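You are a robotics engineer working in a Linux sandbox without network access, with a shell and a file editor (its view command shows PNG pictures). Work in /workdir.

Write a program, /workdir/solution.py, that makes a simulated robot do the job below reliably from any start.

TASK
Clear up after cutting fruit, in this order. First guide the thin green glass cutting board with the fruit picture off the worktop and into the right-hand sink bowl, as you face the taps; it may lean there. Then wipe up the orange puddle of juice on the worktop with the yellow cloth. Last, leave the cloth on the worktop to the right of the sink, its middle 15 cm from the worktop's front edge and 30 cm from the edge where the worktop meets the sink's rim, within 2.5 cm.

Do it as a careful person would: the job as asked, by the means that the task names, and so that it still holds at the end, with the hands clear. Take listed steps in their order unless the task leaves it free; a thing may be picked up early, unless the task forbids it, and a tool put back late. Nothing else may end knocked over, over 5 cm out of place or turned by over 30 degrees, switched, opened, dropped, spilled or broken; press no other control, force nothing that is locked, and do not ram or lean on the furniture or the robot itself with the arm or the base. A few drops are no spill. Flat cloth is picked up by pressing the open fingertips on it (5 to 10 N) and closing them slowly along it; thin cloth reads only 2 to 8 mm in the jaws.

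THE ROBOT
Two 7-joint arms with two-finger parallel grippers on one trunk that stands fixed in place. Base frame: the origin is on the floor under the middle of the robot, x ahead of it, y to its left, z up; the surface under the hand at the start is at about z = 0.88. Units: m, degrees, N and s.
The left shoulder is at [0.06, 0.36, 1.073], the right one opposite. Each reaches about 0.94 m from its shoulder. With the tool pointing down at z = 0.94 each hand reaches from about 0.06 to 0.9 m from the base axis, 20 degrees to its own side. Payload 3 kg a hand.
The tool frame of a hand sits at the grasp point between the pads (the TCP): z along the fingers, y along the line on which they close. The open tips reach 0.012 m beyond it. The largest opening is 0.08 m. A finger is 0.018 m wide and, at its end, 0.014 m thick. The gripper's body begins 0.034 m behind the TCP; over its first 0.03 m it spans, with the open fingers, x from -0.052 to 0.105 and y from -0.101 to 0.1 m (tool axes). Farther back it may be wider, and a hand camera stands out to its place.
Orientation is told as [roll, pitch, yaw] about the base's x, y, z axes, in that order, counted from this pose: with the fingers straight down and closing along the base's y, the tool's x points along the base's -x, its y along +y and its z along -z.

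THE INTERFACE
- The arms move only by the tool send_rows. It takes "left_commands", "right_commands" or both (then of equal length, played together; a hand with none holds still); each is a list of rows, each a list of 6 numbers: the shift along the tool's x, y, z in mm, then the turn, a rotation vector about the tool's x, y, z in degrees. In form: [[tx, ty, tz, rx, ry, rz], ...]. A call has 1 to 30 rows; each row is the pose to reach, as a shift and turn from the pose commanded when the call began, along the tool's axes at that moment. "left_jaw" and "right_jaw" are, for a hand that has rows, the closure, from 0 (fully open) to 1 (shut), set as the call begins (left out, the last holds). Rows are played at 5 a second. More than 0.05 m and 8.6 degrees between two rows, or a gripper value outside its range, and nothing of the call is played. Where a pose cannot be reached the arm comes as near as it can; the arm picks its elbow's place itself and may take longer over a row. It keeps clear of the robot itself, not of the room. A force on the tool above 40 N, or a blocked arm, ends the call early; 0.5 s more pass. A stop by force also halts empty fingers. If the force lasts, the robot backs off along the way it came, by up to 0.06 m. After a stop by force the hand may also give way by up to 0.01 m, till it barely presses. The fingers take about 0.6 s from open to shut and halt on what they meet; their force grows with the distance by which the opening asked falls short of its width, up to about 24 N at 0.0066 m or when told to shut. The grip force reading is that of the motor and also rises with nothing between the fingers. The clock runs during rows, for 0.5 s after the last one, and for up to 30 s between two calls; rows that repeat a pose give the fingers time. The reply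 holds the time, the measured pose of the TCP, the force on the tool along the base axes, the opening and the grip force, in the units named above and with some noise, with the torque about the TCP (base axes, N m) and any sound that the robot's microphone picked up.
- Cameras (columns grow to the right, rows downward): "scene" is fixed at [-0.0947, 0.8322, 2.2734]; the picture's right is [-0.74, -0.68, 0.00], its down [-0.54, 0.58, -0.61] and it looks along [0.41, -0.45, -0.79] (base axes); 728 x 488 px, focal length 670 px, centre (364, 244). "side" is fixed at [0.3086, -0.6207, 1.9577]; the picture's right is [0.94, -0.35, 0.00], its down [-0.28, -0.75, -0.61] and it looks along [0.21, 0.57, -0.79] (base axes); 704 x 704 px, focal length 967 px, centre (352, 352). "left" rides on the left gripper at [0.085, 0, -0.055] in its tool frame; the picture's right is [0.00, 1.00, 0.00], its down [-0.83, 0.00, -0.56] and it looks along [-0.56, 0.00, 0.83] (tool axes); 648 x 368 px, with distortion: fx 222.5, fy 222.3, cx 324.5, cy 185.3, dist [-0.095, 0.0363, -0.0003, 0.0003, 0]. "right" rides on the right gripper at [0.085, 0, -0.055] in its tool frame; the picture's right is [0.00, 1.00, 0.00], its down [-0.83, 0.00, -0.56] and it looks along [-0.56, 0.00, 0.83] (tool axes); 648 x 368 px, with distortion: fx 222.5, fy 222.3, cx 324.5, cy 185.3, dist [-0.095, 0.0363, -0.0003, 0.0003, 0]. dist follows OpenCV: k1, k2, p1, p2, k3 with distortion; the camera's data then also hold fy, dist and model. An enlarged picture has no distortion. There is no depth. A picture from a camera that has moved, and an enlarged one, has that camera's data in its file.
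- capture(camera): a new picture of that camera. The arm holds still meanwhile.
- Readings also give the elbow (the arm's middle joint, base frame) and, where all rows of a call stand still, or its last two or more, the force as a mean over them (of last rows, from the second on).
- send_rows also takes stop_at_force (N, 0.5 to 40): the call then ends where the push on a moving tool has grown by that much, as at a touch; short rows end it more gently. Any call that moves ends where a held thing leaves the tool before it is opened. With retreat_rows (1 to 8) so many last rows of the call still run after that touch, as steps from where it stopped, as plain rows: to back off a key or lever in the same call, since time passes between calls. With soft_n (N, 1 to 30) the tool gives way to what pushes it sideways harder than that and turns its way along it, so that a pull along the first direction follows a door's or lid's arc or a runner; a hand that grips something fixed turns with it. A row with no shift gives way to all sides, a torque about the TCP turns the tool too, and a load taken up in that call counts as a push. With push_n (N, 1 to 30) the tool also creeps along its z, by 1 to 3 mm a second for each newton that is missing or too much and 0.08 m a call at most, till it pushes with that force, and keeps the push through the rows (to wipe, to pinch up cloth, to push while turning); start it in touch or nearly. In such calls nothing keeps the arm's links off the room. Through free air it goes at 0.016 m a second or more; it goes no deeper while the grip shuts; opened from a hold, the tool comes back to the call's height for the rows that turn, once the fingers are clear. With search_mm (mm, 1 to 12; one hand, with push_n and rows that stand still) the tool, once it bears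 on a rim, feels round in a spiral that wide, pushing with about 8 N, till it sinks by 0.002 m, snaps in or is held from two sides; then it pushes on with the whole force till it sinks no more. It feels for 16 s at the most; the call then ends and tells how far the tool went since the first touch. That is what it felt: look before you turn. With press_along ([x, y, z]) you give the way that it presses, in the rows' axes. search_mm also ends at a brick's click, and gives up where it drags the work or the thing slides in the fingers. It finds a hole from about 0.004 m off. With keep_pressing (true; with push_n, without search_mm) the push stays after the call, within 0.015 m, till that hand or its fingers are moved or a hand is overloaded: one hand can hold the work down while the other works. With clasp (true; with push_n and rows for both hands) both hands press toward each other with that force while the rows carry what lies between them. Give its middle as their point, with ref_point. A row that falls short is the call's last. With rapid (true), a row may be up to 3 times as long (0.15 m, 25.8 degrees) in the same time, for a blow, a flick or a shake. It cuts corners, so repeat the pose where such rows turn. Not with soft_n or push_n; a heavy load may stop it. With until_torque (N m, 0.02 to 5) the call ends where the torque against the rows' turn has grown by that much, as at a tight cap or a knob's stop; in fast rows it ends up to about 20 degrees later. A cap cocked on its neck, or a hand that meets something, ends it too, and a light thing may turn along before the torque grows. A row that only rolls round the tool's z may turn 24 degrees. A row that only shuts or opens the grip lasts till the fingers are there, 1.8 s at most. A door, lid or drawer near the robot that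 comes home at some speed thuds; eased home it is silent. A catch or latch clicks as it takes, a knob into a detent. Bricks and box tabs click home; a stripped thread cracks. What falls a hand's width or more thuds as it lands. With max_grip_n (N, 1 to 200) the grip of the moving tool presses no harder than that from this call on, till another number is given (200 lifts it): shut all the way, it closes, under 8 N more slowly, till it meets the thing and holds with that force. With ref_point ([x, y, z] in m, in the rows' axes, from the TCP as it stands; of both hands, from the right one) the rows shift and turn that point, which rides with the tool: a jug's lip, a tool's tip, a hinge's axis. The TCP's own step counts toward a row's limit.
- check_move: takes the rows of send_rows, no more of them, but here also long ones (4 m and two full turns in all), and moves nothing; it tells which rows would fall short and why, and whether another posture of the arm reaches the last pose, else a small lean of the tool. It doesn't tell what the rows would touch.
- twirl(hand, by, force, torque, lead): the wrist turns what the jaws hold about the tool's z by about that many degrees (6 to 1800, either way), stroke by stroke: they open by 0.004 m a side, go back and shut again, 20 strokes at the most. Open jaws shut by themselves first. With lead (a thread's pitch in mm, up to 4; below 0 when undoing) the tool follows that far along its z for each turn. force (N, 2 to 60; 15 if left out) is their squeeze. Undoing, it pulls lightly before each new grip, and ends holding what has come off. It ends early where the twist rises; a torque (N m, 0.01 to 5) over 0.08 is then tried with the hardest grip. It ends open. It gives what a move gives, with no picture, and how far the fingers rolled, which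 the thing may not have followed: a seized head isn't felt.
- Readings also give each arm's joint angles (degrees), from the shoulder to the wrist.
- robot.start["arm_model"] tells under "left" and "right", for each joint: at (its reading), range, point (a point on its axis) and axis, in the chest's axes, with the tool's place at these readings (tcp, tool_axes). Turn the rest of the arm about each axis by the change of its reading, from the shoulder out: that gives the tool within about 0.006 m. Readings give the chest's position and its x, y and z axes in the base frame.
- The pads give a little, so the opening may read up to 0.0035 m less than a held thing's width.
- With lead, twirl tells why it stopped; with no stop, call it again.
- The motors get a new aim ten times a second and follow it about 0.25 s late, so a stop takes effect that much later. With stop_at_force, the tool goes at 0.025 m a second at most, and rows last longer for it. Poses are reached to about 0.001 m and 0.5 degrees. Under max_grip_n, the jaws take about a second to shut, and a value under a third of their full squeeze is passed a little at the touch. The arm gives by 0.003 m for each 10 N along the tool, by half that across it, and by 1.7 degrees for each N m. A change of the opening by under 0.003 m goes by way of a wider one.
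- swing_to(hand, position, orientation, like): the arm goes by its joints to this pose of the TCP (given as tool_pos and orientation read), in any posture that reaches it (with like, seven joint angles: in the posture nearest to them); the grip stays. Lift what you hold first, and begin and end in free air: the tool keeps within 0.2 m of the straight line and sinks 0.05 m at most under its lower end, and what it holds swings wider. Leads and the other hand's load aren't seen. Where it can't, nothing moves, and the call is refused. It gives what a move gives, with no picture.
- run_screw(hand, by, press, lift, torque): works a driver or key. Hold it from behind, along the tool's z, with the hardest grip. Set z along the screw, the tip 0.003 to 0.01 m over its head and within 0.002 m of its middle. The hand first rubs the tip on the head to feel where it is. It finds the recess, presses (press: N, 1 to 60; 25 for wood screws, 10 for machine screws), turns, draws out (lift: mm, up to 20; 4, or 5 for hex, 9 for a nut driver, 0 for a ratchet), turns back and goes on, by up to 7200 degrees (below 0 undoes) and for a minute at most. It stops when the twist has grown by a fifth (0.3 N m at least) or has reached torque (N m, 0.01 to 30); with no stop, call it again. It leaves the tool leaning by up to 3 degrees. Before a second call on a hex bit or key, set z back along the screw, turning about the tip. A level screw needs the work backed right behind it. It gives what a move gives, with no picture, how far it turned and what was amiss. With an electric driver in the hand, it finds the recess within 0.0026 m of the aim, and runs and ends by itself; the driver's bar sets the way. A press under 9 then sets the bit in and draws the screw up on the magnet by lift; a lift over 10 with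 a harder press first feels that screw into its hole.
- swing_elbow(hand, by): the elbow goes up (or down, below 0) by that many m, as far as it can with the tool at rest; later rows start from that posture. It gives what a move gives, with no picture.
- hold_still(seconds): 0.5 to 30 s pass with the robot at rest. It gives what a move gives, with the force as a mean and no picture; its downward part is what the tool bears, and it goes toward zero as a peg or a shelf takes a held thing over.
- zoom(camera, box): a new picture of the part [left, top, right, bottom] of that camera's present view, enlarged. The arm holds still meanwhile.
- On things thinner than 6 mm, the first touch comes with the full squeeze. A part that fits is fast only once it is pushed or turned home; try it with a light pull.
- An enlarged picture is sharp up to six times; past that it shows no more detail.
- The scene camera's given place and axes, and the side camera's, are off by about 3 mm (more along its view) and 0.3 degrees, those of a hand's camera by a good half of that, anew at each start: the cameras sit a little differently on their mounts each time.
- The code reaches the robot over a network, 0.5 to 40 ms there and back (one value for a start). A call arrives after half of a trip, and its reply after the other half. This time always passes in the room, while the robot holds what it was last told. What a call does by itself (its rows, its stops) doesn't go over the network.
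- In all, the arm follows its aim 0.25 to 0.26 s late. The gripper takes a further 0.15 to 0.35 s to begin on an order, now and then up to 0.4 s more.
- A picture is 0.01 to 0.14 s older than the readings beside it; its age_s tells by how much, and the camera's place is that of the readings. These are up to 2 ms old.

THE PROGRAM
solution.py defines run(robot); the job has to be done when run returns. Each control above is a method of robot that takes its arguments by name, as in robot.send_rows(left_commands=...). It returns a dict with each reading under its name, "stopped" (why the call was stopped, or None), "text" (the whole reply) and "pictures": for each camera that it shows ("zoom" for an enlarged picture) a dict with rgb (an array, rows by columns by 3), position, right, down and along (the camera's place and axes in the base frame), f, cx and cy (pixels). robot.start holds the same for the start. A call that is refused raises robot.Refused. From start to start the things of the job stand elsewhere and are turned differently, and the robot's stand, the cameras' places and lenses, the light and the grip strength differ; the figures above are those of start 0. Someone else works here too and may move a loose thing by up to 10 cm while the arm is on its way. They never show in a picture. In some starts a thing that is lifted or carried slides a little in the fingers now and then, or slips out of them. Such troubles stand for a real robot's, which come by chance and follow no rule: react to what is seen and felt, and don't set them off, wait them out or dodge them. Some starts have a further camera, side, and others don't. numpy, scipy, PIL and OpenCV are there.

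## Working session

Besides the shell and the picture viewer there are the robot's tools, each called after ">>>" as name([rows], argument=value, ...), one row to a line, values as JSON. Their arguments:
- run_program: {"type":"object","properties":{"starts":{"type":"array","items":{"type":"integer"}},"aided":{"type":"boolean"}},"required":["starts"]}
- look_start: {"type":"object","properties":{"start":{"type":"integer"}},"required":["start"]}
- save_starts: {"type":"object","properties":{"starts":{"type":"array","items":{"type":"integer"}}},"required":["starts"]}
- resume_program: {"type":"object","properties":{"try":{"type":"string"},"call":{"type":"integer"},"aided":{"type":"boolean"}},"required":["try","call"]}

Start 0 reads:
t: 0.0
left_tool_pos: [0.5969, 0.3375, 1.1335]
left_orientation: [0.0, 0.0, 0.0]
left_ft_force: [0.6, -0.1, -0.1]
left_torque: [0.0, 0.01, 0.01]
left_finger_gap: 0.08
left_grasp_force: 0.0
left_joint angles: [3.0, -4.0, -0.6, 114.0, 0.0, 70.1, 2.4]
left_elbow: [0.1224, 0.3541, 1.393]
right_tool_pos: [0.6099, -0.1622, 1.0844]
right_orientation: [0.0, 0.0, 0.0]
right_ft_force: [0.2, 0.1, -0.3]
right_torque: [0.02, 0.0, -0.01]
right_finger_gap: 0.0801
right_grasp_force: 0.1
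right_joint angles: [14.8, 5.7, 5.2, 109.3, -0.6, 65.0, 20.2]
right_elbow: [0.1676, -0.3239, 1.3768]
chest position: [-0.0001, -0.0001, 1.0727]
chest axes: [[1.0, -0.0002, 0.0], [0.0002, 1.0, 0.0], [0.0, 0.0, 1.0]]
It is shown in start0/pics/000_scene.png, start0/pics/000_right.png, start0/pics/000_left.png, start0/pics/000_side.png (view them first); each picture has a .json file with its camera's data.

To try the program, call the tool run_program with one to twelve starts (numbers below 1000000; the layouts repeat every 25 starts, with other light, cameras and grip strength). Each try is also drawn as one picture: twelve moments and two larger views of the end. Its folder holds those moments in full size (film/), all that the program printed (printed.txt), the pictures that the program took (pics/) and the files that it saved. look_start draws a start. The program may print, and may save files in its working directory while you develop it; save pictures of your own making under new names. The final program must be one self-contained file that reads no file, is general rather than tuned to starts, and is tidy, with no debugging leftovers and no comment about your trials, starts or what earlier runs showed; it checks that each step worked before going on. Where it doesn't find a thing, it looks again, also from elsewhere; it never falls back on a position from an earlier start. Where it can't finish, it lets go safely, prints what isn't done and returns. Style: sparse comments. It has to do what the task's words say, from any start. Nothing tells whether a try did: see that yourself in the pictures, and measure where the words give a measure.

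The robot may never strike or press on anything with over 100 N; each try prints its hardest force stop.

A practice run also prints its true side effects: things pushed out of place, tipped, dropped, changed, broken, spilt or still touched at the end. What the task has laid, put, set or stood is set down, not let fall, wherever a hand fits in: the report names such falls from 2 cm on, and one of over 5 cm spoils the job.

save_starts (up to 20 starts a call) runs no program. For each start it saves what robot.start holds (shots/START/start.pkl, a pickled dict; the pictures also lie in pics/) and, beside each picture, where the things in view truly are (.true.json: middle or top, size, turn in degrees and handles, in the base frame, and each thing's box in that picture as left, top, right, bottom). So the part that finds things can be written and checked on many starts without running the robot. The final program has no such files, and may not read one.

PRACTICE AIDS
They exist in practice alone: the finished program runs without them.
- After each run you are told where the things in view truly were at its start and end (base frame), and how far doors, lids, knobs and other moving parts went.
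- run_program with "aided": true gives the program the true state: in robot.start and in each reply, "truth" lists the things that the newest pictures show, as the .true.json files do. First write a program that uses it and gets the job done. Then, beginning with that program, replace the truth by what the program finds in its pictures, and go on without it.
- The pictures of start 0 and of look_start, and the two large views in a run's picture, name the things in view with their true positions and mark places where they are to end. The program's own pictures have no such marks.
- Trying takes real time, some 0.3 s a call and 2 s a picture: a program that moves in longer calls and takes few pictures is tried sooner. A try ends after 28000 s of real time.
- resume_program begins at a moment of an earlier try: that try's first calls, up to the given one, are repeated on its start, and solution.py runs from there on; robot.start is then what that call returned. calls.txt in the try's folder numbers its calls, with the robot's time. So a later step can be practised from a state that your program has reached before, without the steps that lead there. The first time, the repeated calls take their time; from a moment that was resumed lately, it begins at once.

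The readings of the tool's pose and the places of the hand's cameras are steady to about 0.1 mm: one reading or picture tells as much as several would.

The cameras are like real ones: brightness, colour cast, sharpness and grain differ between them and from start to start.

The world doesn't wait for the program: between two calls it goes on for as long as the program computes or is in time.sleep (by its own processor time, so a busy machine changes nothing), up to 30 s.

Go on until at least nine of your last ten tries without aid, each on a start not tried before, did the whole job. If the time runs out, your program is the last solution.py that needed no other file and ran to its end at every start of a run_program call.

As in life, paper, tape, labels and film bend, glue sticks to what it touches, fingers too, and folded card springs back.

```bash
cd /workdir && ls -laR . | head -50 && cat start0/pics/*.json; nproc; python3 --version
```

```text
.:
total 16
drwxr-xr-x  4 agent agent 4096 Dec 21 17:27 .
drwxr-xr-x 22 root  root  4096 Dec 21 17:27 ..
drwxr-xr-x  2 agent agent 4096 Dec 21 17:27 pics
drwxr-xr-x  3 agent agent 4096 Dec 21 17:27 start0

./pics:
total 8
drwxr-xr-x 2 agent agent 4096 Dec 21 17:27 .
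drwxr-xr-x 4 agent agent 4096 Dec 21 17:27 ..

./start0:
total 12
drwxr-xr-x 3 agent agent 4096 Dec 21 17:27 .
drwxr-xr-x 4 agent agent 4096 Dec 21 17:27 ..
drwxr-xr-x 2 agent agent 4096 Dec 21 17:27 pics

./start0/pics:
total 2072
drwxr-xr-x 2 agent agent   4096 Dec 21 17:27 .
drwxr-xr-x 3 agent agent   4096 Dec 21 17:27 ..
-rw-r--r-- 1 agent agent    272 Jan  1  1970 000_left.json
-rw-r--r-- 1 agent agent 342678 Jan  1  1970 000_left.png
-rw-r--r-- 1 agent agent    275 Jan  1  1970 000_right.json
-rw-r--r-- 1 agent agent 365735 Jan  1  1970 000_right.png
-rw-r--r-- 1 agent agent    200 Jan  1  1970 000_scene.json
-rw-r--r-- 1 agent agent 549826 Jan  1  1970 000_scene.png
-rw-r--r-- 1 agent agent    196 Jan  1  1970 000_side.json
-rw-r--r-- 1 agent agent 831157 Jan  1  1970 000_side.png
{"position": [0.511, 0.3377, 1.1882], "right": [0.0008, 1.0, 0.0007], "down": [0.8269, -0.0011, 0.5624], "along": [0.5624, 0.0001, -0.8269], "f": 222.5, "cx": 324.5, "cy": 185.3, "fy": 222.3, "dist": [-0.095, 0.0363, -0.0003, 0.0003, 0], "model": "radial", "age_s": 0.039}{"position": [0.5235, -0.1626, 1.1381], "right": [0.0013, 1.0, 0.0005], "down": [0.8271, -0.0013, 0.5621], "along": [0.5621, -0.0003, -0.8271], "f": 222.5, "cx": 324.5, "cy": 185.3, "fy": 222.3, "dist": [-0.095, 0.0363, -0.0003, 0.0003, 0], "model": "radial", "age_s": 0.021}{"position": [-0.0947, 0.8322, 2.2734], "right": [-0.7355, -0.6776, 0.0], "down": [-0.5384, 0.5843, -0.6072], "along": [0.4114, -0.4466, -0.7945], "f": 670.4, "cx": 364.0, "cy": 244.0, "age_s": 0.085}{"position": [0.3086, -0.6207, 1.9577], "right": [0.938, -0.3465, 0.0], "down": [-0.2753, -0.7452, -0.6073], "along": [0.2104, 0.5697, -0.7944], "f": 967.1, "cx": 352.0, "cy": 352.0, "age_s": 0.1}2
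Python 3.13.15
```

View /workdir/start0/pics/000_scene.png

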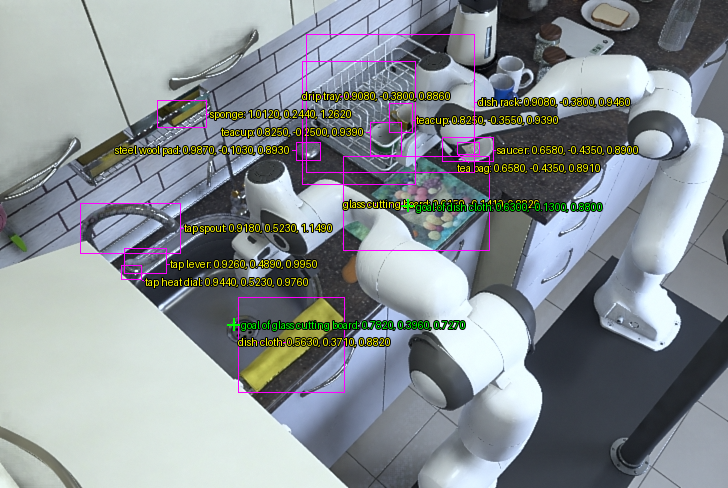

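View /workdir/start0/pics/000_side.png

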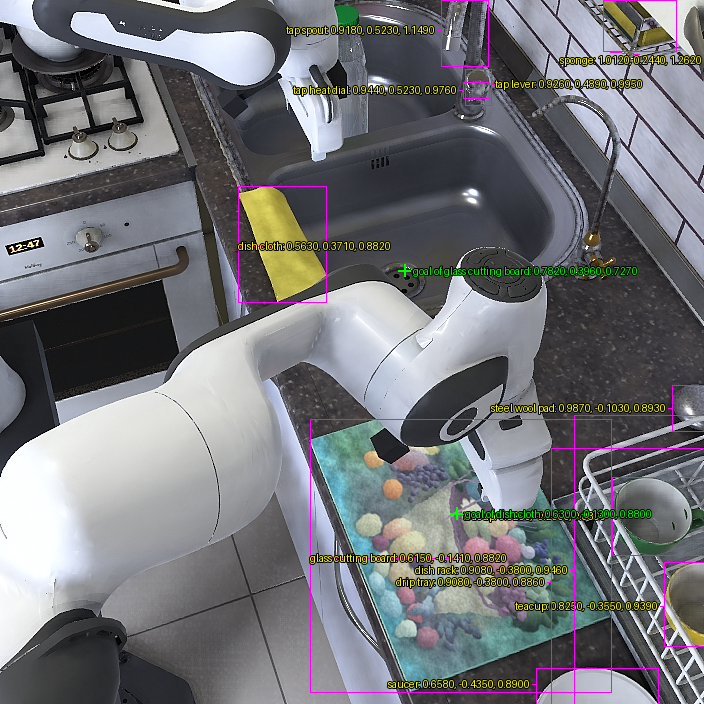

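View /workdir/start0/pics/000_left.png

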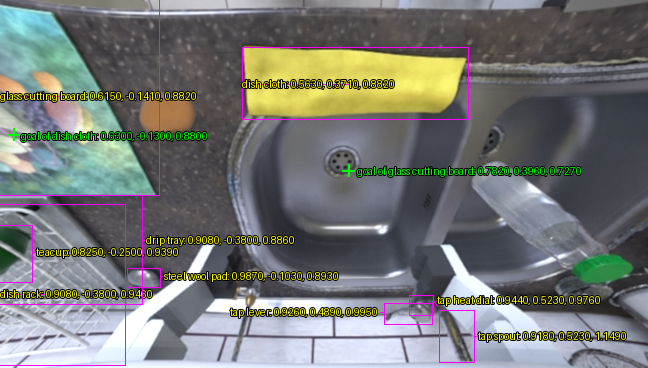

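View /workdir/start0/pics/000_right.png

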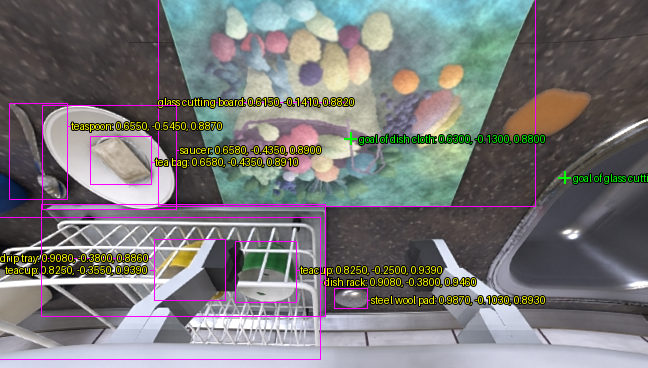

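>>> save_starts(starts=[0,1,2,3,4,5,6,7,8,9,10,11,12])

```text
shots/0: start.pkl, pics/000_scene.true.json, pics/000_right.true.json, pics/000_left.true.json, pics/000_side.true.json
shots/1: start.pkl, pics/000_scene.true.json, pics/000_right.true.json, pics/000_left.true.json, pics/000_side.true.json
shots/2: start.pkl, pics/000_scene.true.json, pics/000_right.true.json, pics/000_left.true.json, pics/000_side.true.json
shots/3: start.pkl, pics/000_scene.true.json, pics/000_right.true.json, pics/000_left.true.json, pics/000_side.true.json
shots/4: start.pkl, pics/000_scene.true.json, pics/000_right.true.json, pics/000_left.true.json, pics/000_side.true.json
shots/5: start.pkl, pics/000_scene.true.json, pics/000_right.true.json, pics/000_left.true.json, pics/000_side.true.json
shots/6: start.pkl, pics/000_scene.true.json, pics/000_right.true.json, pics/000_left.true.json, pics/000_side.true.json
shots/7: start.pkl, pics/000_scene.true.json, pics/000_right.true.json, pics/000_left.true.json, pics/000_side.true.json
shots/8: start.pkl, pics/000_scene.true.json, pics/000_right.true.json, pics/000_left.true.json, pics/000_side.true.json
shots/9: start.pkl, pics/000_scene.true.json, pics/000_right.true.json, pics/000_left.true.json, pics/000_side.true.json
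shots/10: start.pkl, pics/000_scene.true.json, pics/000_right.true.json, pics/000_left.true.json, pics/000_side.true.json
shots/11: start.pkl, pics/000_scene.true.json, pics/000_right.true.json, pics/000_left.true.json, pics/000_side.true.json
shots/12: start.pkl, pics/000_scene.true.json, pics/000_right.true.json, pics/000_left.true.json, pics/000_side.true.json
```

```bash
cd /workdir && ls -R shots/0 shots/1; cat shots/0/pics/000_scene.true.json; echo; python3 -c "
import pickle
s=pickle.load(open('shots/0/start.pkl','rb'))
for k,v in s.items():
    if k=='pictures':
        for c,p in v.items(): print(c,{a:(b.shape if hasattr(b,'shape') and b.ndim==3 else b) for a,b in p.items()})
    else: print(k,v)
"
```

```text
shots/0:
pics
start.pkl

shots/0/pics:
000_left.json
000_left.png
000_left.true.json
000_right.json
000_right.png
000_right.true.json
000_scene.json
000_scene.png
000_scene.true.json
000_side.json
000_side.png
000_side.true.json

shots/1:
pics
start.pkl

shots/1/pics:
000_left.json
000_left.png
000_left.true.json
000_right.json
000_right.png
000_right.true.json
000_scene.json
000_scene.png
000_scene.true.json
000_side.json
000_side.png
000_side.true.json
{"time_s": 0.0, "things": [{"name": "glass cutting board", "centre": [0.615, -0.141, 0.882], "size": [0.349, 0.252, 0.004], "yaw": -90.0, "tilt": 0, "foot_top_z": [0.88, 0.884], "box": [343, 156, 489, 250]}, {"name": "right sink bowl", "top": [0.782, 0.396, 0.727], "size": [0.22, 0.28], "yaw": -90.0}, {"name": "dish cloth", "centre": [0.563, 0.371, 0.882], "corners": [[0.6, 0.504, 0.859], [0.53, 0.509, 0.883], [0.519, 0.239, 0.881], [0.601, 0.233, 0.884]], "top_z": 0.887, "box": [238, 297, 344, 392]}, {"name": "sink side worktop", "top": [0.65, -0.12, 0.88], "size": [0.32, 0.28], "yaw": -90.0}, {"name":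 "teacup", "centre": [0.825, -0.25, 0.939], "size": [0.112, 0.086, 0.062], "yaw": -20.0, "tilt": 0, "foot_top_z": [0.908, 0.97], "handles": [[0.874, -0.268, 0.948]], "box": [370, 122, 401, 155]}, {"name": "teacup", "centre": [0.825, -0.355, 0.939], "size": [0.112, 0.086, 0.062], "yaw": 25.0, "tilt": 0, "foot_top_z": [0.908, 0.97], "handles": [[0.872, -0.333, 0.948]], "box": [389, 103, 412, 132]}, {"name": "tea bag", "centre": [0.658, -0.435, 0.891], "corners": [[0.685, -0.444, 0.889], [0.673, -0.411, 0.889], [0.631, -0.426, 0.889], [0.643, -0.459, 0.889]], "top_z": 0.895, "box": [457, 142, 479, 154]}, {"name": "saucer", "centre": [0.658, -0.435, 0.89], "size": [0.15, 0.148, 0.02], "yaw": -90.0, "tilt": 0, "foot_top_z": [0.88, 0.9], "box": [442, 137, 493, 161]}, {"name": "tap spout", "centre": [0.918, 0.523, 1.149], "handles": [[0.906, 0.508, 1.214]], "moves": "turns", "axis": [0.0, 0.0, 1.0], "pivot": [0.96, 0.576, 0.882], "now": 0.0, "shut_open": [0.0, -100.0], "box": [80, 203, 180, 253]}, {"name": "tap lever", "centre": [0.926, 0.489, 0.995], "handles": [[0.908, 0.457, 1.004]], "moves": "turns", "axis": [-0.87, 0.49, 0.0], "pivot": [0.942, 0.52, 0.981], "now": -0.0, "shut_open": [0.0, 25.0], "box": [124, 248, 166, 273]}, {"name": "dish rack", "centre": [0.908, -0.38, 0.946], "size": [0.42, 0.32, 0.125], "yaw": -90.0, "tilt": 0, "foot_top_z": [0.884, 1.009], "box": [306, 34, 474, 172]}, {"name": "drip tray", "centre": [0.908, -0.38, 0.886], "size": [0.44, 0.334, 0.012], "yaw": -90.0, "tilt": 0, "foot_top_z": [0.88, 0.892], "box": [302, 61, 415, 184]}, {"name": "tap heat dial", "centre": [0.944, 0.523, 0.976], "handles": [[0.944, 0.523, 0.976]], "moves": "turns", "axis": [-0.2, -0.5, 0.84], "pivot": [0.946, 0.528, 0.967], "now": 0.0, "shut_open": [-40.0, 40.0], "box": [121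, 265, 141, 279]}, {"name": "steel wool pad", "centre": [0.987, -0.103, 0.893], "corners": [[1.022, -0.101, 0.89], [0.998, -0.072, 0.896], [0.957, -0.1, 0.89], [0.984, -0.14, 0.897]], "top_z": 0.909, "box": [296, 142, 320, 160]}, {"name": "teaspoon", "centre": [0.655, -0.545, 0.887], "size": [0.14, 0.029, 0.014], "yaw": -18.0, "tilt": 0, "foot_top_z": [0.88, 0.894], "handles": [[0.636, -0.539, 0.887]]}, {"name": "sponge", "centre": [1.012, 0.244, 1.262], "corners": [[1.043, 0.198, 1.261], [1.043, 0.289, 1.264], [0.981, 0.289, 1.263], [0.981, 0.198, 1.264]], "top_z": 1.278, "box": [157, 100, 206, 127]}]}
stopped None
text t: 0.0
left_tool_pos: [0.5969, 0.3375, 1.1335]
left_orientation: [0.0, 0.0, 0.0]
left_ft_force: [0.6, -0.1, -0.1]
left_torque: [0.0, 0.01, 0.01]
left_finger_gap: 0.08
left_grasp_force: 0.0
left_joint angles: [3.0, -4.0, -0.6, 114.0, 0.0, 70.1, 2.4]
left_elbow: [0.1224, 0.3541, 1.393]
right_tool_pos: [0.6099, -0.1622, 1.0844]
right_orientation: [0.0, 0.0, 0.0]
right_ft_force: [0.2, 0.1, -0.3]
right_torque: [0.02, 0.0, -0.01]
right_finger_gap: 0.0801
right_grasp_force: 0.1
right_joint angles: [14.8, 5.7, 5.2, 109.3, -0.6, 65.0, 20.2]
right_elbow: [0.1676, -0.3239, 1.3768]
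chest position: [-0.0001, -0.0001, 1.0727]
chest axes: [[1.0, -0.0002, 0.0], [0.0002, 1.0, 0.0], [0.0, 0.0, 1.0]]
t 0.0
left_tool_pos [0.5969, 0.3375, 1.1335]
left_orientation [0.0, 0.0, 0.0]
left_ft_force [0.6, -0.1, -0.1]
left_torque [0.0, 0.01, 0.01]
left_finger_gap 0.08
left_grasp_force 0.0
left_joint angles [3.0, -4.0, -0.6, 114.0, 0.0, 70.1, 2.4]
left_elbow [0.1224, 0.3541, 1.393]
right_tool_pos [0.6099, -0.1622, 1.0844]
right_orientation [0.0, 0.0, 0.0]
right_ft_force [0.2, 0.1, -0.3]
right_torque [0.02, 0.0, -0.01]
right_finger_gap 0.0801
right_grasp_force 0.1
right_joint angles [14.8, 5.7, 5.2, 109.3, -0.6, 65.0, 20.2]
right_elbow [0.1676, -0.3239, 1.3768]
chest position [-0.0001, -0.0001, 1.0727]
chest axes [[1.0, -0.0002, 0.0], [0.0002, 1.0, 0.0], [0.0, 0.0, 1.0]]
scene {'position': array([-0.0947,  0.8322,  2.2734]), 'right': array([-0.7355, -0.6776,  0.    ]), 'down': array([-0.5384,  0.5843, -0.6072]), 'along': array([ 0.4114, -0.4466, -0.7945]), 'f': 670.4, 'cx': 364.0, 'cy': 244.0, 'age_s': 0.085, 'rgb': (488, 728, 3)}
right {'position': array([ 0.5235, -0.1626,  1.1381]), 'right': array([1.3e-03, 1.0e+00, 5.0e-04]), 'down': array([ 0.8271, -0.0013,  0.5621]), 'along': array([ 5.621e-01, -3.000e-04, -8.271e-01]), 'f': 222.5, 'cx': 324.5, 'cy': 185.3, 'fy': 222.3, 'dist': array([-0.095 ,  0.0363, -0.0003,  0.0003,  0.    ]), 'model': 'radial', 'age_s': 0.021, 'rgb': (368, 648, 3)}
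left {'position': array([0.511 , 0.3377, 1.1882]), 'right': array([8.e-04, 1.e+00, 7.e-04]), 'down': array([ 0.8269, -0.0011,  0.5624]), 'along': array([ 5.624e-01,  1.000e-04, -8.269e-01]), 'f': 222.5, 'cx': 324.5, 'cy': 185.3, 'fy': 222.3, 'dist': array([-0.095 ,  0.0363, -0.0003,  0.0003,  0.    ]), 'model': 'radial', 'age_s': 0.039, 'rgb': (368, 648, 3)}
side {'position': array([ 0.3086, -0.6207,  1.9577]), 'right': array([ 0.938 , -0.3465,  0.    ]), 'down': array([-0.2753, -0.7452, -0.6073]), 'along': array([ 0.2104,  0.5697, -0.7944]), 'f': 967.1, 'cx': 352.0, 'cy': 352.0, 'age_s': 0.1, 'rgb': (704, 704, 3)}
arm_model {'left': {'at': [2.96, -4.05, -0.56, 113.99, -0.04, 70.05, 2.41], 'range': [[-164.0, 164.0], [-99.0, 99.0], [-164.0, 164.0], [6.0, 174.0], [-164.0, 164.0], [-33.0, 179.0], [-209.0, 119.0]], 'point': [[0.06, 0.36, 0.0], [0.06, 0.36, 0.0], [0.0377, 0.3612, 0.3152], [0.1199, 0.3577, 0.321], [0.5087, 0.3414, 0.2676], [0.5087, 0.3414, 0.2676], [0.5966, 0.3377, 0.1606]], 'axis': [[0.0, 0.0, -1.0], [0.0516, 0.9987, 0.0], [0.0705, -0.0036, -0.9975], [0.0419, 0.9991, -0.0007], [-0.9392, 0.0396, 0.3411], [0.0422, 0.9991, 0.0], [-0.0001, 0.0, 1.0]], 'slides': [False, False, False, False, False, False, False], 'tcp': [0.5967, 0.3377, 0.0606], 'tool_axes': [[-1.0, 0.0001, -0.0001], [0.0001, 1.0, 0.0], [0.0001, 0.0, -1.0]]}, 'right': {'at': [14.82, 5.73, 5.17, 109.34, -0.57, 64.95, 20.21], 'range': [[-164.0, 164.0], [-99.0, 99.0], [-164.0, 164.0], [6.0, 174.0], [-164.0, 164.0], [-33.0, 179.0], [-209.0, 119.0]], 'point': [[0.06, -0.36, 0.0], [0.06, -0.36, 0.0], [0.0905, -0.3519, 0.3144], [0.1677, -0.3238, 0.3062], [0.5272, -0.1924, 0.2183], [0.5272, -0.1924, 0.2183], [0.6098, -0.162, 0.1113]], 'axis': [[0.0, 0.0, 1.0], [-0.2557, 0.9667, 0.0], [0.0966, 0.0255, 0.995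], [-0.3413, 0.9399, 0.009], [0.8502, 0.3128, -0.4235], [-0.3453, 0.9385, 0.0], [-0.0001, 0.0, -1.0]], 'slides': [False, False, False, False, False, False, False], 'tcp': [0.6098, -0.162, 0.0113], 'tool_axes': [[-1.0, 0.0002, 0.0001], [0.0002, 1.0, 0.0], [-0.0001, 0.0, -1.0]]}}
```

```bash
cd /workdir && cat > summ.py <<'E'
import json,glob,pickle,sys,os
for s in sorted(int(d) for d in os.listdir('shots')):
    st=pickle.load(open(f'shots/{s}/start.pkl','rb'))
    T={}
    for f in glob.glob(f'shots/{s}/pics/*.true.json'):
        for t in json.load(open(f))['things']:
            T.setdefault(t['name'],t)
    print('==',s,list(st['pictures']),st['left_tool_pos'],st['right_tool_pos'],st['left_orientation'],st['right_orientation'], st['chest position'])
    for n in T:
        t={k:v for k,v in T[n].items() if k not in('box','name')}
        if n in('glass cutting board','right sink bowl','dish cloth','sink side worktop','drip tray','saucer') or len(sys.argv)>1: print('   ',n,t)
    print('    others',[n for n in T])
E
python3 summ.py
```

```text
== 0 ['scene', 'right', 'left', 'side'] [0.5969, 0.3375, 1.1335] [0.6099, -0.1622, 1.0844] [0.0, 0.0, 0.0] [0.0, 0.0, 0.0] [-0.0001, -0.0001, 1.0727]
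    glass cutting board {'centre': [0.615, -0.141, 0.882], 'size': [0.349, 0.252, 0.004], 'yaw': -90.0, 'tilt': 0, 'foot_top_z': [0.88, 0.884]}
    right sink bowl {'top': [0.782, 0.396, 0.727], 'size': [0.22, 0.28], 'yaw': -90.0}
    dish cloth {'centre': [0.563, 0.371, 0.882], 'corners': [[0.6, 0.504, 0.859], [0.53, 0.509, 0.883], [0.519, 0.239, 0.881], [0.601, 0.233, 0.884]], 'top_z': 0.887}
    sink side worktop {'top': [0.65, -0.12, 0.88], 'size': [0.32, 0.28], 'yaw': -90.0}
    saucer {'centre': [0.658, -0.435, 0.89], 'size': [0.15, 0.148, 0.02], 'yaw': -90.0, 'tilt': 0, 'foot_top_z': [0.88, 0.9]}
    drip tray {'centre': [0.908, -0.38, 0.886], 'size': [0.44, 0.334, 0.012], 'yaw': -90.0, 'tilt': 0, 'foot_top_z': [0.88, 0.892]}
    others ['glass cutting board', 'right sink bowl', 'dish cloth', 'sink side worktop', 'teacup', 'tea bag', 'saucer', 'tap spout', 'tap lever', 'dish rack', 'drip tray', 'tap heat dial', 'steel wool pad', 'teaspoon', 'sponge']
== 1 ['scene', 'right', 'left', 'side'] [0.5062, 0.3232, 1.1382] [0.5755, -0.0598, 1.1573] [0.0, 0.0, 0.0] [0.0, 0.0, 0.0] [0.0, 0.0, 1.073]
    glass cutting board {'centre': [0.565, -0.141, 0.882], 'size': [0.349, 0.252, 0.004], 'yaw': -90.0, 'tilt': 0, 'foot_top_z': [0.88, 0.884]}
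    right sink bowl {'top': [0.732, 0.396, 0.727], 'size': [0.22, 0.28], 'yaw': -90.0}
    dish cloth {'centre': [0.513, 0.371, 0.882], 'corners': [[0.55, 0.504, 0.859], [0.48, 0.509, 0.883], [0.469, 0.239, 0.881], [0.551, 0.233, 0.884]], 'top_z': 0.887}
    sink side worktop {'top': [0.6, -0.12, 0.88], 'size': [0.32, 0.28], 'yaw': -90.0}
    others ['glass cutting board', 'right sink bowl', 'dish cloth', 'sink side worktop', 'teacup', 'tap spout', 'tap lever']
== 2 ['scene', 'right', 'left', 'side'] [0.5807, 0.3157, 1.0908] [0.5126, -0.1548, 1.0913] [0.0, 0.0, 0.0] [0.0, 0.0, 0.0] [-0.0, -0.0, 1.073]
    glass cutting board {'centre': [0.565, -0.191, 0.882], 'size': [0.349, 0.252, 0.004], 'yaw': -90.0, 'tilt': 0, 'foot_top_z': [0.88, 0.884]}
    right sink bowl {'top': [0.732, 0.347, 0.727], 'size': [0.22, 0.28], 'yaw': -90.0}
    dish cloth {'centre': [0.513, 0.321, 0.882], 'corners': [[0.55, 0.454, 0.859], [0.48, 0.459, 0.883], [0.469, 0.189, 0.881], [0.551, 0.183, 0.884]], 'top_z': 0.887}
    sink side worktop {'top': [0.6, -0.17, 0.88], 'size': [0.32, 0.28], 'yaw': -90.0}
    saucer {'centre': [0.608, -0.485, 0.89], 'size': [0.15, 0.148, 0.02], 'yaw': -90.0, 'tilt': 0, 'foot_top_z': [0.88, 0.9]}
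    others ['glass cutting board', 'right sink bowl', 'dish cloth', 'sink side worktop', 'teacup', 'tap spout', 'tap lever', 'tap heat dial', 'tea bag', 'saucer', 'green bottle lid', 'large sponge', 'wire basket', 'sponge', 'filter tap handle']
== 3 ['scene', 'right', 'left', 'side'] [0.5017, 0.359, 1.1255] [0.5835, -0.0875, 1.1697] [0.0, 0.0, 0.0] [0.0, 0.0, 0.0] [0.0, -0.0, 1.0729]
    glass cutting board {'centre': [0.565, -0.141, 0.882], 'size': [0.349, 0.252, 0.004], 'yaw': -90.0, 'tilt': 0, 'foot_top_z': [0.88, 0.884]}
    right sink bowl {'top': [0.732, 0.396, 0.727], 'size': [0.22, 0.28], 'yaw': -90.0}
    dish cloth {'centre': [0.513, 0.371, 0.882], 'corners': [[0.55, 0.504, 0.859], [0.48, 0.509, 0.883], [0.469, 0.239, 0.881], [0.551, 0.233, 0.884]], 'top_z': 0.887}
    sink side worktop {'top': [0.6, -0.12, 0.88], 'size': [0.32, 0.28], 'yaw': -90.0}
    saucer {'centre': [0.608, -0.435, 0.89], 'size': [0.15, 0.148, 0.02], 'yaw': -90.0, 'tilt': 0, 'foot_top_z': [0.88, 0.9]}
    others ['glass cutting board', 'right sink bowl', 'dish cloth', 'sink side worktop', 'teacup', 'tap spout', 'tap lever', 'tea bag', 'saucer', 'steel wool pad']
== 4 ['scene', 'right', 'left', 'side'] [0.571, 0.3213, 1.0763] [0.6361, -0.1183, 1.1214] [0.0, 0.0, 0.0] [0.0, 0.0, 0.0] [0.0, 0.0001, 1.0729]
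    glass cutting board {'centre': [0.565, -0.191, 0.882], 'size': [0.349, 0.252, 0.004], 'yaw': -90.0, 'tilt': 0, 'foot_top_z': [0.88, 0.884]}
    right sink bowl {'top': [0.732, 0.346, 0.727], 'size': [0.22, 0.28], 'yaw': -90.0}
    dish cloth {'centre': [0.513, 0.321, 0.882], 'corners': [[0.55, 0.454, 0.859], [0.48, 0.459, 0.883], [0.469, 0.189, 0.881], [0.551, 0.183, 0.884]], 'top_z': 0.887}
    sink side worktop {'top': [0.6, -0.17, 0.88], 'size': [0.32, 0.28], 'yaw': -90.0}
    saucer {'centre': [0.608, -0.485, 0.89], 'size': [0.15, 0.148, 0.02], 'yaw': -90.0, 'tilt': 0, 'foot_top_z': [0.88, 0.9]}
    others ['glass cutting board', 'right sink bowl', 'dish cloth', 'sink side worktop', 'teacup', 'tap lever', 'tap spout', 'tap heat dial', 'steel wool pad', 'filter tap handle', 'green bottle lid', 'dish rack', 'tea bag', 'saucer']
== 5 ['scene', 'right', 'left', 'side'] [0.5696, 0.3538, 1.1641] [0.5387, -0.212, 1.0647] [0.0, 0.0, 0.0] [0.0, 0.0, 0.0] [-0.0001, -0.0002, 1.0731]
    glass cutting board {'centre': [0.565, -0.191, 0.882], 'size': [0.349, 0.252, 0.004], 'yaw': -90.0, 'tilt': 0, 'foot_top_z': [0.88, 0.884]}
    right sink bowl {'top': [0.732, 0.346, 0.727], 'size': [0.22, 0.28], 'yaw': -90.0}
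    dish cloth {'centre': [0.513, 0.321, 0.882], 'corners': [[0.55, 0.454, 0.859], [0.48, 0.459, 0.883], [0.469, 0.189, 0.881], [0.551, 0.183, 0.884]], 'top_z': 0.887}
    sink side worktop {'top': [0.6, -0.17, 0.88], 'size': [0.32, 0.28], 'yaw': -90.0}
    saucer {'centre': [0.608, -0.485, 0.89], 'size': [0.15, 0.148, 0.02], 'yaw': -90.0, 'tilt': 0, 'foot_top_z': [0.88, 0.9]}
    drip tray {'centre': [0.858, -0.43, 0.886], 'size': [0.44, 0.334, 0.012], 'yaw': -90.0, 'tilt': 0, 'foot_top_z': [0.88, 0.892]}
    others ['glass cutting board', 'right sink bowl', 'dish cloth', 'sink side worktop', 'teacup', 'tap spout', 'tea bag', 'saucer', 'tap lever', 'tap heat dial', 'dish rack', 'green bottle lid', 'wire basket', 'drip tray', 'sponge']
== 6 ['scene', 'right', 'left', 'side'] [0.5506, 0.3044, 1.0694] [0.509, -0.1457, 1.0678] [0.0, 0.0, 0.0] [0.0, 0.0, 0.0] [-0.0001, -0.0001, 1.0729]
    glass cutting board {'centre': [0.565, -0.191, 0.882], 'size': [0.349, 0.252, 0.004], 'yaw': -90.0, 'tilt': 0, 'foot_top_z': [0.88, 0.884]}
    right sink bowl {'top': [0.732, 0.346, 0.727], 'size': [0.22, 0.28], 'yaw': -90.0}
    dish cloth {'centre': [0.513, 0.321, 0.882], 'corners': [[0.55, 0.454, 0.859], [0.48, 0.459, 0.883], [0.469, 0.189, 0.881], [0.551, 0.183, 0.884]], 'top_z': 0.887}
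    sink side worktop {'top': [0.6, -0.17, 0.88], 'size': [0.32, 0.28], 'yaw': -90.0}
    saucer {'centre': [0.608, -0.485, 0.89], 'size': [0.15, 0.148, 0.02], 'yaw': -90.0, 'tilt': 0, 'foot_top_z': [0.88, 0.9]}
    others ['glass cutting board', 'right sink bowl', 'dish cloth', 'sink side worktop', 'teacup', 'tap lever', 'tap spout', 'tap heat dial', 'tea bag', 'saucer', 'right burner knob', 'green bottle lid', 'filter tap handle']
== 7 ['scene', 'right', 'left', 'side'] [0.5283, 0.2965, 1.0684] [0.5335, -0.1416, 1.1389] [0.0, 0.0, 0.0] [0.0, 0.0, 0.0] [0.0002, 0.0001, 1.073]
    glass cutting board {'centre': [0.565, -0.191, 0.882], 'size': [0.349, 0.252, 0.004], 'yaw': -90.0, 'tilt': 0, 'foot_top_z': [0.88, 0.884]}
    right sink bowl {'top': [0.732, 0.346, 0.727], 'size': [0.22, 0.28], 'yaw': -90.0}
    dish cloth {'centre': [0.513, 0.321, 0.882], 'corners': [[0.55, 0.454, 0.859], [0.48, 0.459, 0.883], [0.469, 0.189, 0.881], [0.551, 0.183, 0.884]], 'top_z': 0.887}
    sink side worktop {'top': [0.6, -0.17, 0.88], 'size': [0.32, 0.28], 'yaw': -90.0}
    saucer {'centre': [0.608, -0.485, 0.89], 'size': [0.15, 0.148, 0.02], 'yaw': -90.0, 'tilt': 0, 'foot_top_z': [0.88, 0.9]}
    others ['glass cutting board', 'right sink bowl', 'dish cloth', 'sink side worktop', 'teacup', 'tap lever', 'tap spout', 'tap heat dial', 'tea bag', 'saucer', 'right burner knob']
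== 8 ['scene', 'right', 'left', 'side'] [0.4803, 0.2966, 1.0643] [0.5573, -0.1117, 1.1336] [0.0, 0.0, 0.0] [0.0, 0.0, 0.0] [-0.0001, 0.0, 1.0729]
    glass cutting board {'centre': [0.565, -0.191, 0.882], 'size': [0.349, 0.252, 0.004], 'yaw': -90.0, 'tilt': 0, 'foot_top_z': [0.88, 0.884]}
    right sink bowl {'top': [0.732, 0.347, 0.727], 'size': [0.22, 0.28], 'yaw': -90.0}
    dish cloth {'centre': [0.513, 0.321, 0.882], 'corners': [[0.55, 0.454, 0.859], [0.48, 0.459, 0.883], [0.469, 0.189, 0.881], [0.551, 0.183, 0.884]], 'top_z': 0.887}
    sink side worktop {'top': [0.6, -0.17, 0.88], 'size': [0.32, 0.28], 'yaw': -90.0}
    saucer {'centre': [0.608, -0.485, 0.89], 'size': [0.15, 0.148, 0.02], 'yaw': -90.0, 'tilt': 0, 'foot_top_z': [0.88, 0.9]}
    others ['glass cutting board', 'right sink bowl', 'dish cloth', 'sink side worktop', 'teacup', 'tap lever', 'tap spout', 'tea bag', 'saucer']
== 9 ['scene', 'right', 'left', 'side'] [0.4928, 0.257, 1.1029] [0.5325, -0.1055, 1.1711] [0.0, 0.0, 0.0] [0.0, 0.0, 0.0] [0.0001, 0.0, 1.0732]
    glass cutting board {'centre': [0.565, -0.191, 0.882], 'size': [0.349, 0.252, 0.004], 'yaw': -90.0, 'tilt': 0, 'foot_top_z': [0.88, 0.884]}
    right sink bowl {'top': [0.732, 0.346, 0.727], 'size': [0.22, 0.28], 'yaw': -90.0}
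    dish cloth {'centre': [0.513, 0.321, 0.882], 'corners': [[0.55, 0.454, 0.859], [0.48, 0.459, 0.883], [0.469, 0.189, 0.881], [0.551, 0.183, 0.884]], 'top_z': 0.887}
    sink side worktop {'top': [0.6, -0.17, 0.88], 'size': [0.32, 0.28], 'yaw': -90.0}
    others ['glass cutting board', 'right sink bowl', 'dish cloth', 'sink side worktop', 'teacup', 'tap spout', 'tap lever']
== 10 ['scene', 'right', 'left', 'side'] [0.4848, 0.2831, 1.1186] [0.6009, -0.1431, 1.0947] [0.0, 0.0, 0.0] [0.0, 0.0, 0.0] [0.0001, -0.0, 1.0728]
    glass cutting board {'centre': [0.565, -0.191, 0.882], 'size': [0.349, 0.252, 0.004], 'yaw': -90.0, 'tilt': 0, 'foot_top_z': [0.88, 0.884]}
    right sink bowl {'top': [0.732, 0.346, 0.727], 'size': [0.22, 0.28], 'yaw': -90.0}
    dish cloth {'centre': [0.513, 0.321, 0.882], 'corners': [[0.55, 0.454, 0.859], [0.48, 0.459, 0.883], [0.469, 0.189, 0.881], [0.551, 0.183, 0.884]], 'top_z': 0.887}
    sink side worktop {'top': [0.6, -0.17, 0.88], 'size': [0.32, 0.28], 'yaw': -90.0}
    saucer {'centre': [0.608, -0.485, 0.89], 'size': [0.15, 0.148, 0.02], 'yaw': -90.0, 'tilt': 0, 'foot_top_z': [0.88, 0.9]}
    drip tray {'centre': [0.858, -0.43, 0.886], 'size': [0.44, 0.334, 0.012], 'yaw': -90.0, 'tilt': 0, 'foot_top_z': [0.88, 0.892]}
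    others ['glass cutting board', 'right sink bowl', 'dish cloth', 'sink side worktop', 'teacup', 'steel wool pad', 'tea bag', 'saucer', 'dish rack', 'filter tap handle', 'tap spout', 'tap lever', 'drip tray']
== 11 ['scene', 'right', 'left', 'side'] [0.6208, 0.3031, 1.0783] [0.6293, -0.144, 1.1405] [0.0, 0.0, 0.0] [0.0, 0.0, 0.0] [0.0001, -0.0, 1.0729]
    glass cutting board {'centre': [0.565, -0.191, 0.882], 'size': [0.349, 0.252, 0.004], 'yaw': -90.0, 'tilt': 0, 'foot_top_z': [0.88, 0.884]}
    right sink bowl {'top': [0.732, 0.347, 0.727], 'size': [0.22, 0.28], 'yaw': -90.0}
    dish cloth {'centre': [0.513, 0.321, 0.882], 'corners': [[0.55, 0.454, 0.859], [0.48, 0.459, 0.883], [0.469, 0.189, 0.881], [0.551, 0.183, 0.884]], 'top_z': 0.887}
    sink side worktop {'top': [0.6, -0.17, 0.88], 'size': [0.32, 0.28], 'yaw': -90.0}
    others ['glass cutting board', 'right sink bowl', 'dish cloth', 'sink side worktop', 'teacup', 'tap lever', 'tap spout', 'tap heat dial', 'filter tap handle', 'steel wool pad', 'wire basket', 'sponge', 'green bottle lid', 'dish rack', 'tea bag']
== 12 ['scene', 'right', 'left', 'side'] [0.5015, 0.29, 1.1449] [0.5605, -0.1171, 1.1684] [0.0, 0.0, 0.0] [0.0, 0.0, 0.0] [0.0002, 0.0001, 1.073]
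    glass cutting board {'centre': [0.565, -0.191, 0.882], 'size': [0.349, 0.252, 0.004], 'yaw': -90.0, 'tilt': 0, 'foot_top_z': [0.88, 0.884]}
    right sink bowl {'top': [0.732, 0.347, 0.727], 'size': [0.22, 0.28], 'yaw': -90.0}
    dish cloth {'centre': [0.513, 0.321, 0.882], 'corners': [[0.55, 0.454, 0.859], [0.48, 0.459, 0.883], [0.469, 0.189, 0.881], [0.551, 0.183, 0.884]], 'top_z': 0.887}
    sink side worktop {'top': [0.6, -0.17, 0.88], 'size': [0.32, 0.28], 'yaw': -90.0}
    others ['glass cutting board', 'right sink bowl', 'dish cloth', 'sink side worktop', 'teacup', 'tap spout', 'tap lever']
```

```bash
cd /workdir && python3 -c "
import cv2,numpy as np,pickle
for cam,name,cols in(('scene','m_scene',3),('left','m_left',3),('right','m_right',3)):
    ims=[]
    for s in range(12):
        st=pickle.load(open(f'shots/{s}/start.pkl','rb'))
        im=st['pictures'][cam]['rgb'][:,:,::-1].copy()
        print(cam,s,im.shape,st['pictures'][cam]['f'],st['pictures'][cam]['position'])
        im=cv2.resize(im,(648,int(648*im.shape[0]/im.shape[1])))
        c=np.zeros((440 if cam=='scene' else 370,648,3),np.uint8); c[:min(im.shape[0],c.shape[0])]=im[:c.shape[0]]
        cv2.putText(c,str(s),(5,25),0,1,(0,0,255),2)
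        ims.append(c)
    cv2.imwrite(f'pics/{name}.png',np.vstack([np.hstack(ims[i:i+cols]) for i in range(0,12,cols)]))
"
```

```text
scene 0 (488, 728, 3) 670.4 [-0.0947  0.8322  2.2734]
scene 1 (488, 728, 3) 655.8 [0.1143 0.7048 1.4734]
scene 2 (488, 728, 3) 459.2 [ 0.6409 -0.7032  1.4857]
scene 3 (488, 728, 3) 668.7 [0.0892 0.6872 1.4713]
scene 4 (488, 728, 3) 670.4 [0.0722 0.616  1.4805]
scene 5 (488, 728, 3) 620.1 [0.1922 0.7019 1.4797]
scene 6 (488, 728, 3) 670.4 [0.2386 0.7845 1.394 ]
scene 7 (488, 728, 3) 670.4 [ 0.2415 -0.5926  1.5332]
scene 8 (488, 728, 3) 670.4 [ 0.8992 -0.938   1.688 ]
scene 9 (488, 728, 3) 520.2 [ 0.6905 -0.5705  1.6281]
scene 10 (488, 728, 3) 670.4 [-0.0333  0.5575  1.4284]
scene 11 (488, 728, 3) 569.7 [0.4216 0.8087 1.4484]
left 0 (368, 648, 3) 222.5 [0.511  0.3377 1.1882]
left 1 (368, 648, 3) 222.5 [0.4208 0.3239 1.1924]
left 2 (368, 648, 3) 222.5 [0.4963 0.316  1.1449]
left 3 (368, 648, 3) 222.5 [0.4169 0.3587 1.18  ]
left 4 (368, 648, 3) 222.5 [0.4868 0.3212 1.1306]
left 5 (368, 648, 3) 222.5 [0.4841 0.354  1.2184]
left 6 (368, 648, 3) 222.5 [0.4652 0.3045 1.124 ]
left 7 (368, 648, 3) 222.5 [0.4434 0.2959 1.1226]
left 8 (368, 648, 3) 222.5 [0.3955 0.2963 1.1184]
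left 9 (368, 648, 3) 222.5 [0.4085 0.2572 1.157 ]
left 10 (368, 648, 3) 222.5 [0.4004 0.2831 1.1726]
left 11 (368, 648, 3) 222.5 [0.5361 0.3031 1.1328]
right 0 (368, 648, 3) 222.5 [ 0.5235 -0.1626  1.1381]
right 1 (368, 648, 3) 222.5 [ 0.4883 -0.0599  1.2108]
right 2 (368, 648, 3) 222.5 [ 0.4281 -0.1535  1.145 ]
right 3 (368, 648, 3) 222.5 [ 0.4992 -0.0883  1.2237]
right 4 (368, 648, 3) 222.5 [ 0.5522 -0.1181  1.1751]
right 5 (368, 648, 3) 222.5 [ 0.4527 -0.2118  1.1186]
right 6 (368, 648, 3) 222.5 [ 0.4227 -0.1456  1.1217]
right 7 (368, 648, 3) 222.5 [ 0.4496 -0.1423  1.1927]
right 8 (368, 648, 3) 222.5 [ 0.4732 -0.1123  1.187 ]
right 9 (368, 648, 3) 222.5 [ 0.4483 -0.1045  1.2247]
right 10 (368, 648, 3) 222.5 [ 0.517  -0.1425  1.1485]
right 11 (368, 648, 3) 222.5 [ 0.5448 -0.1433  1.1945]
```

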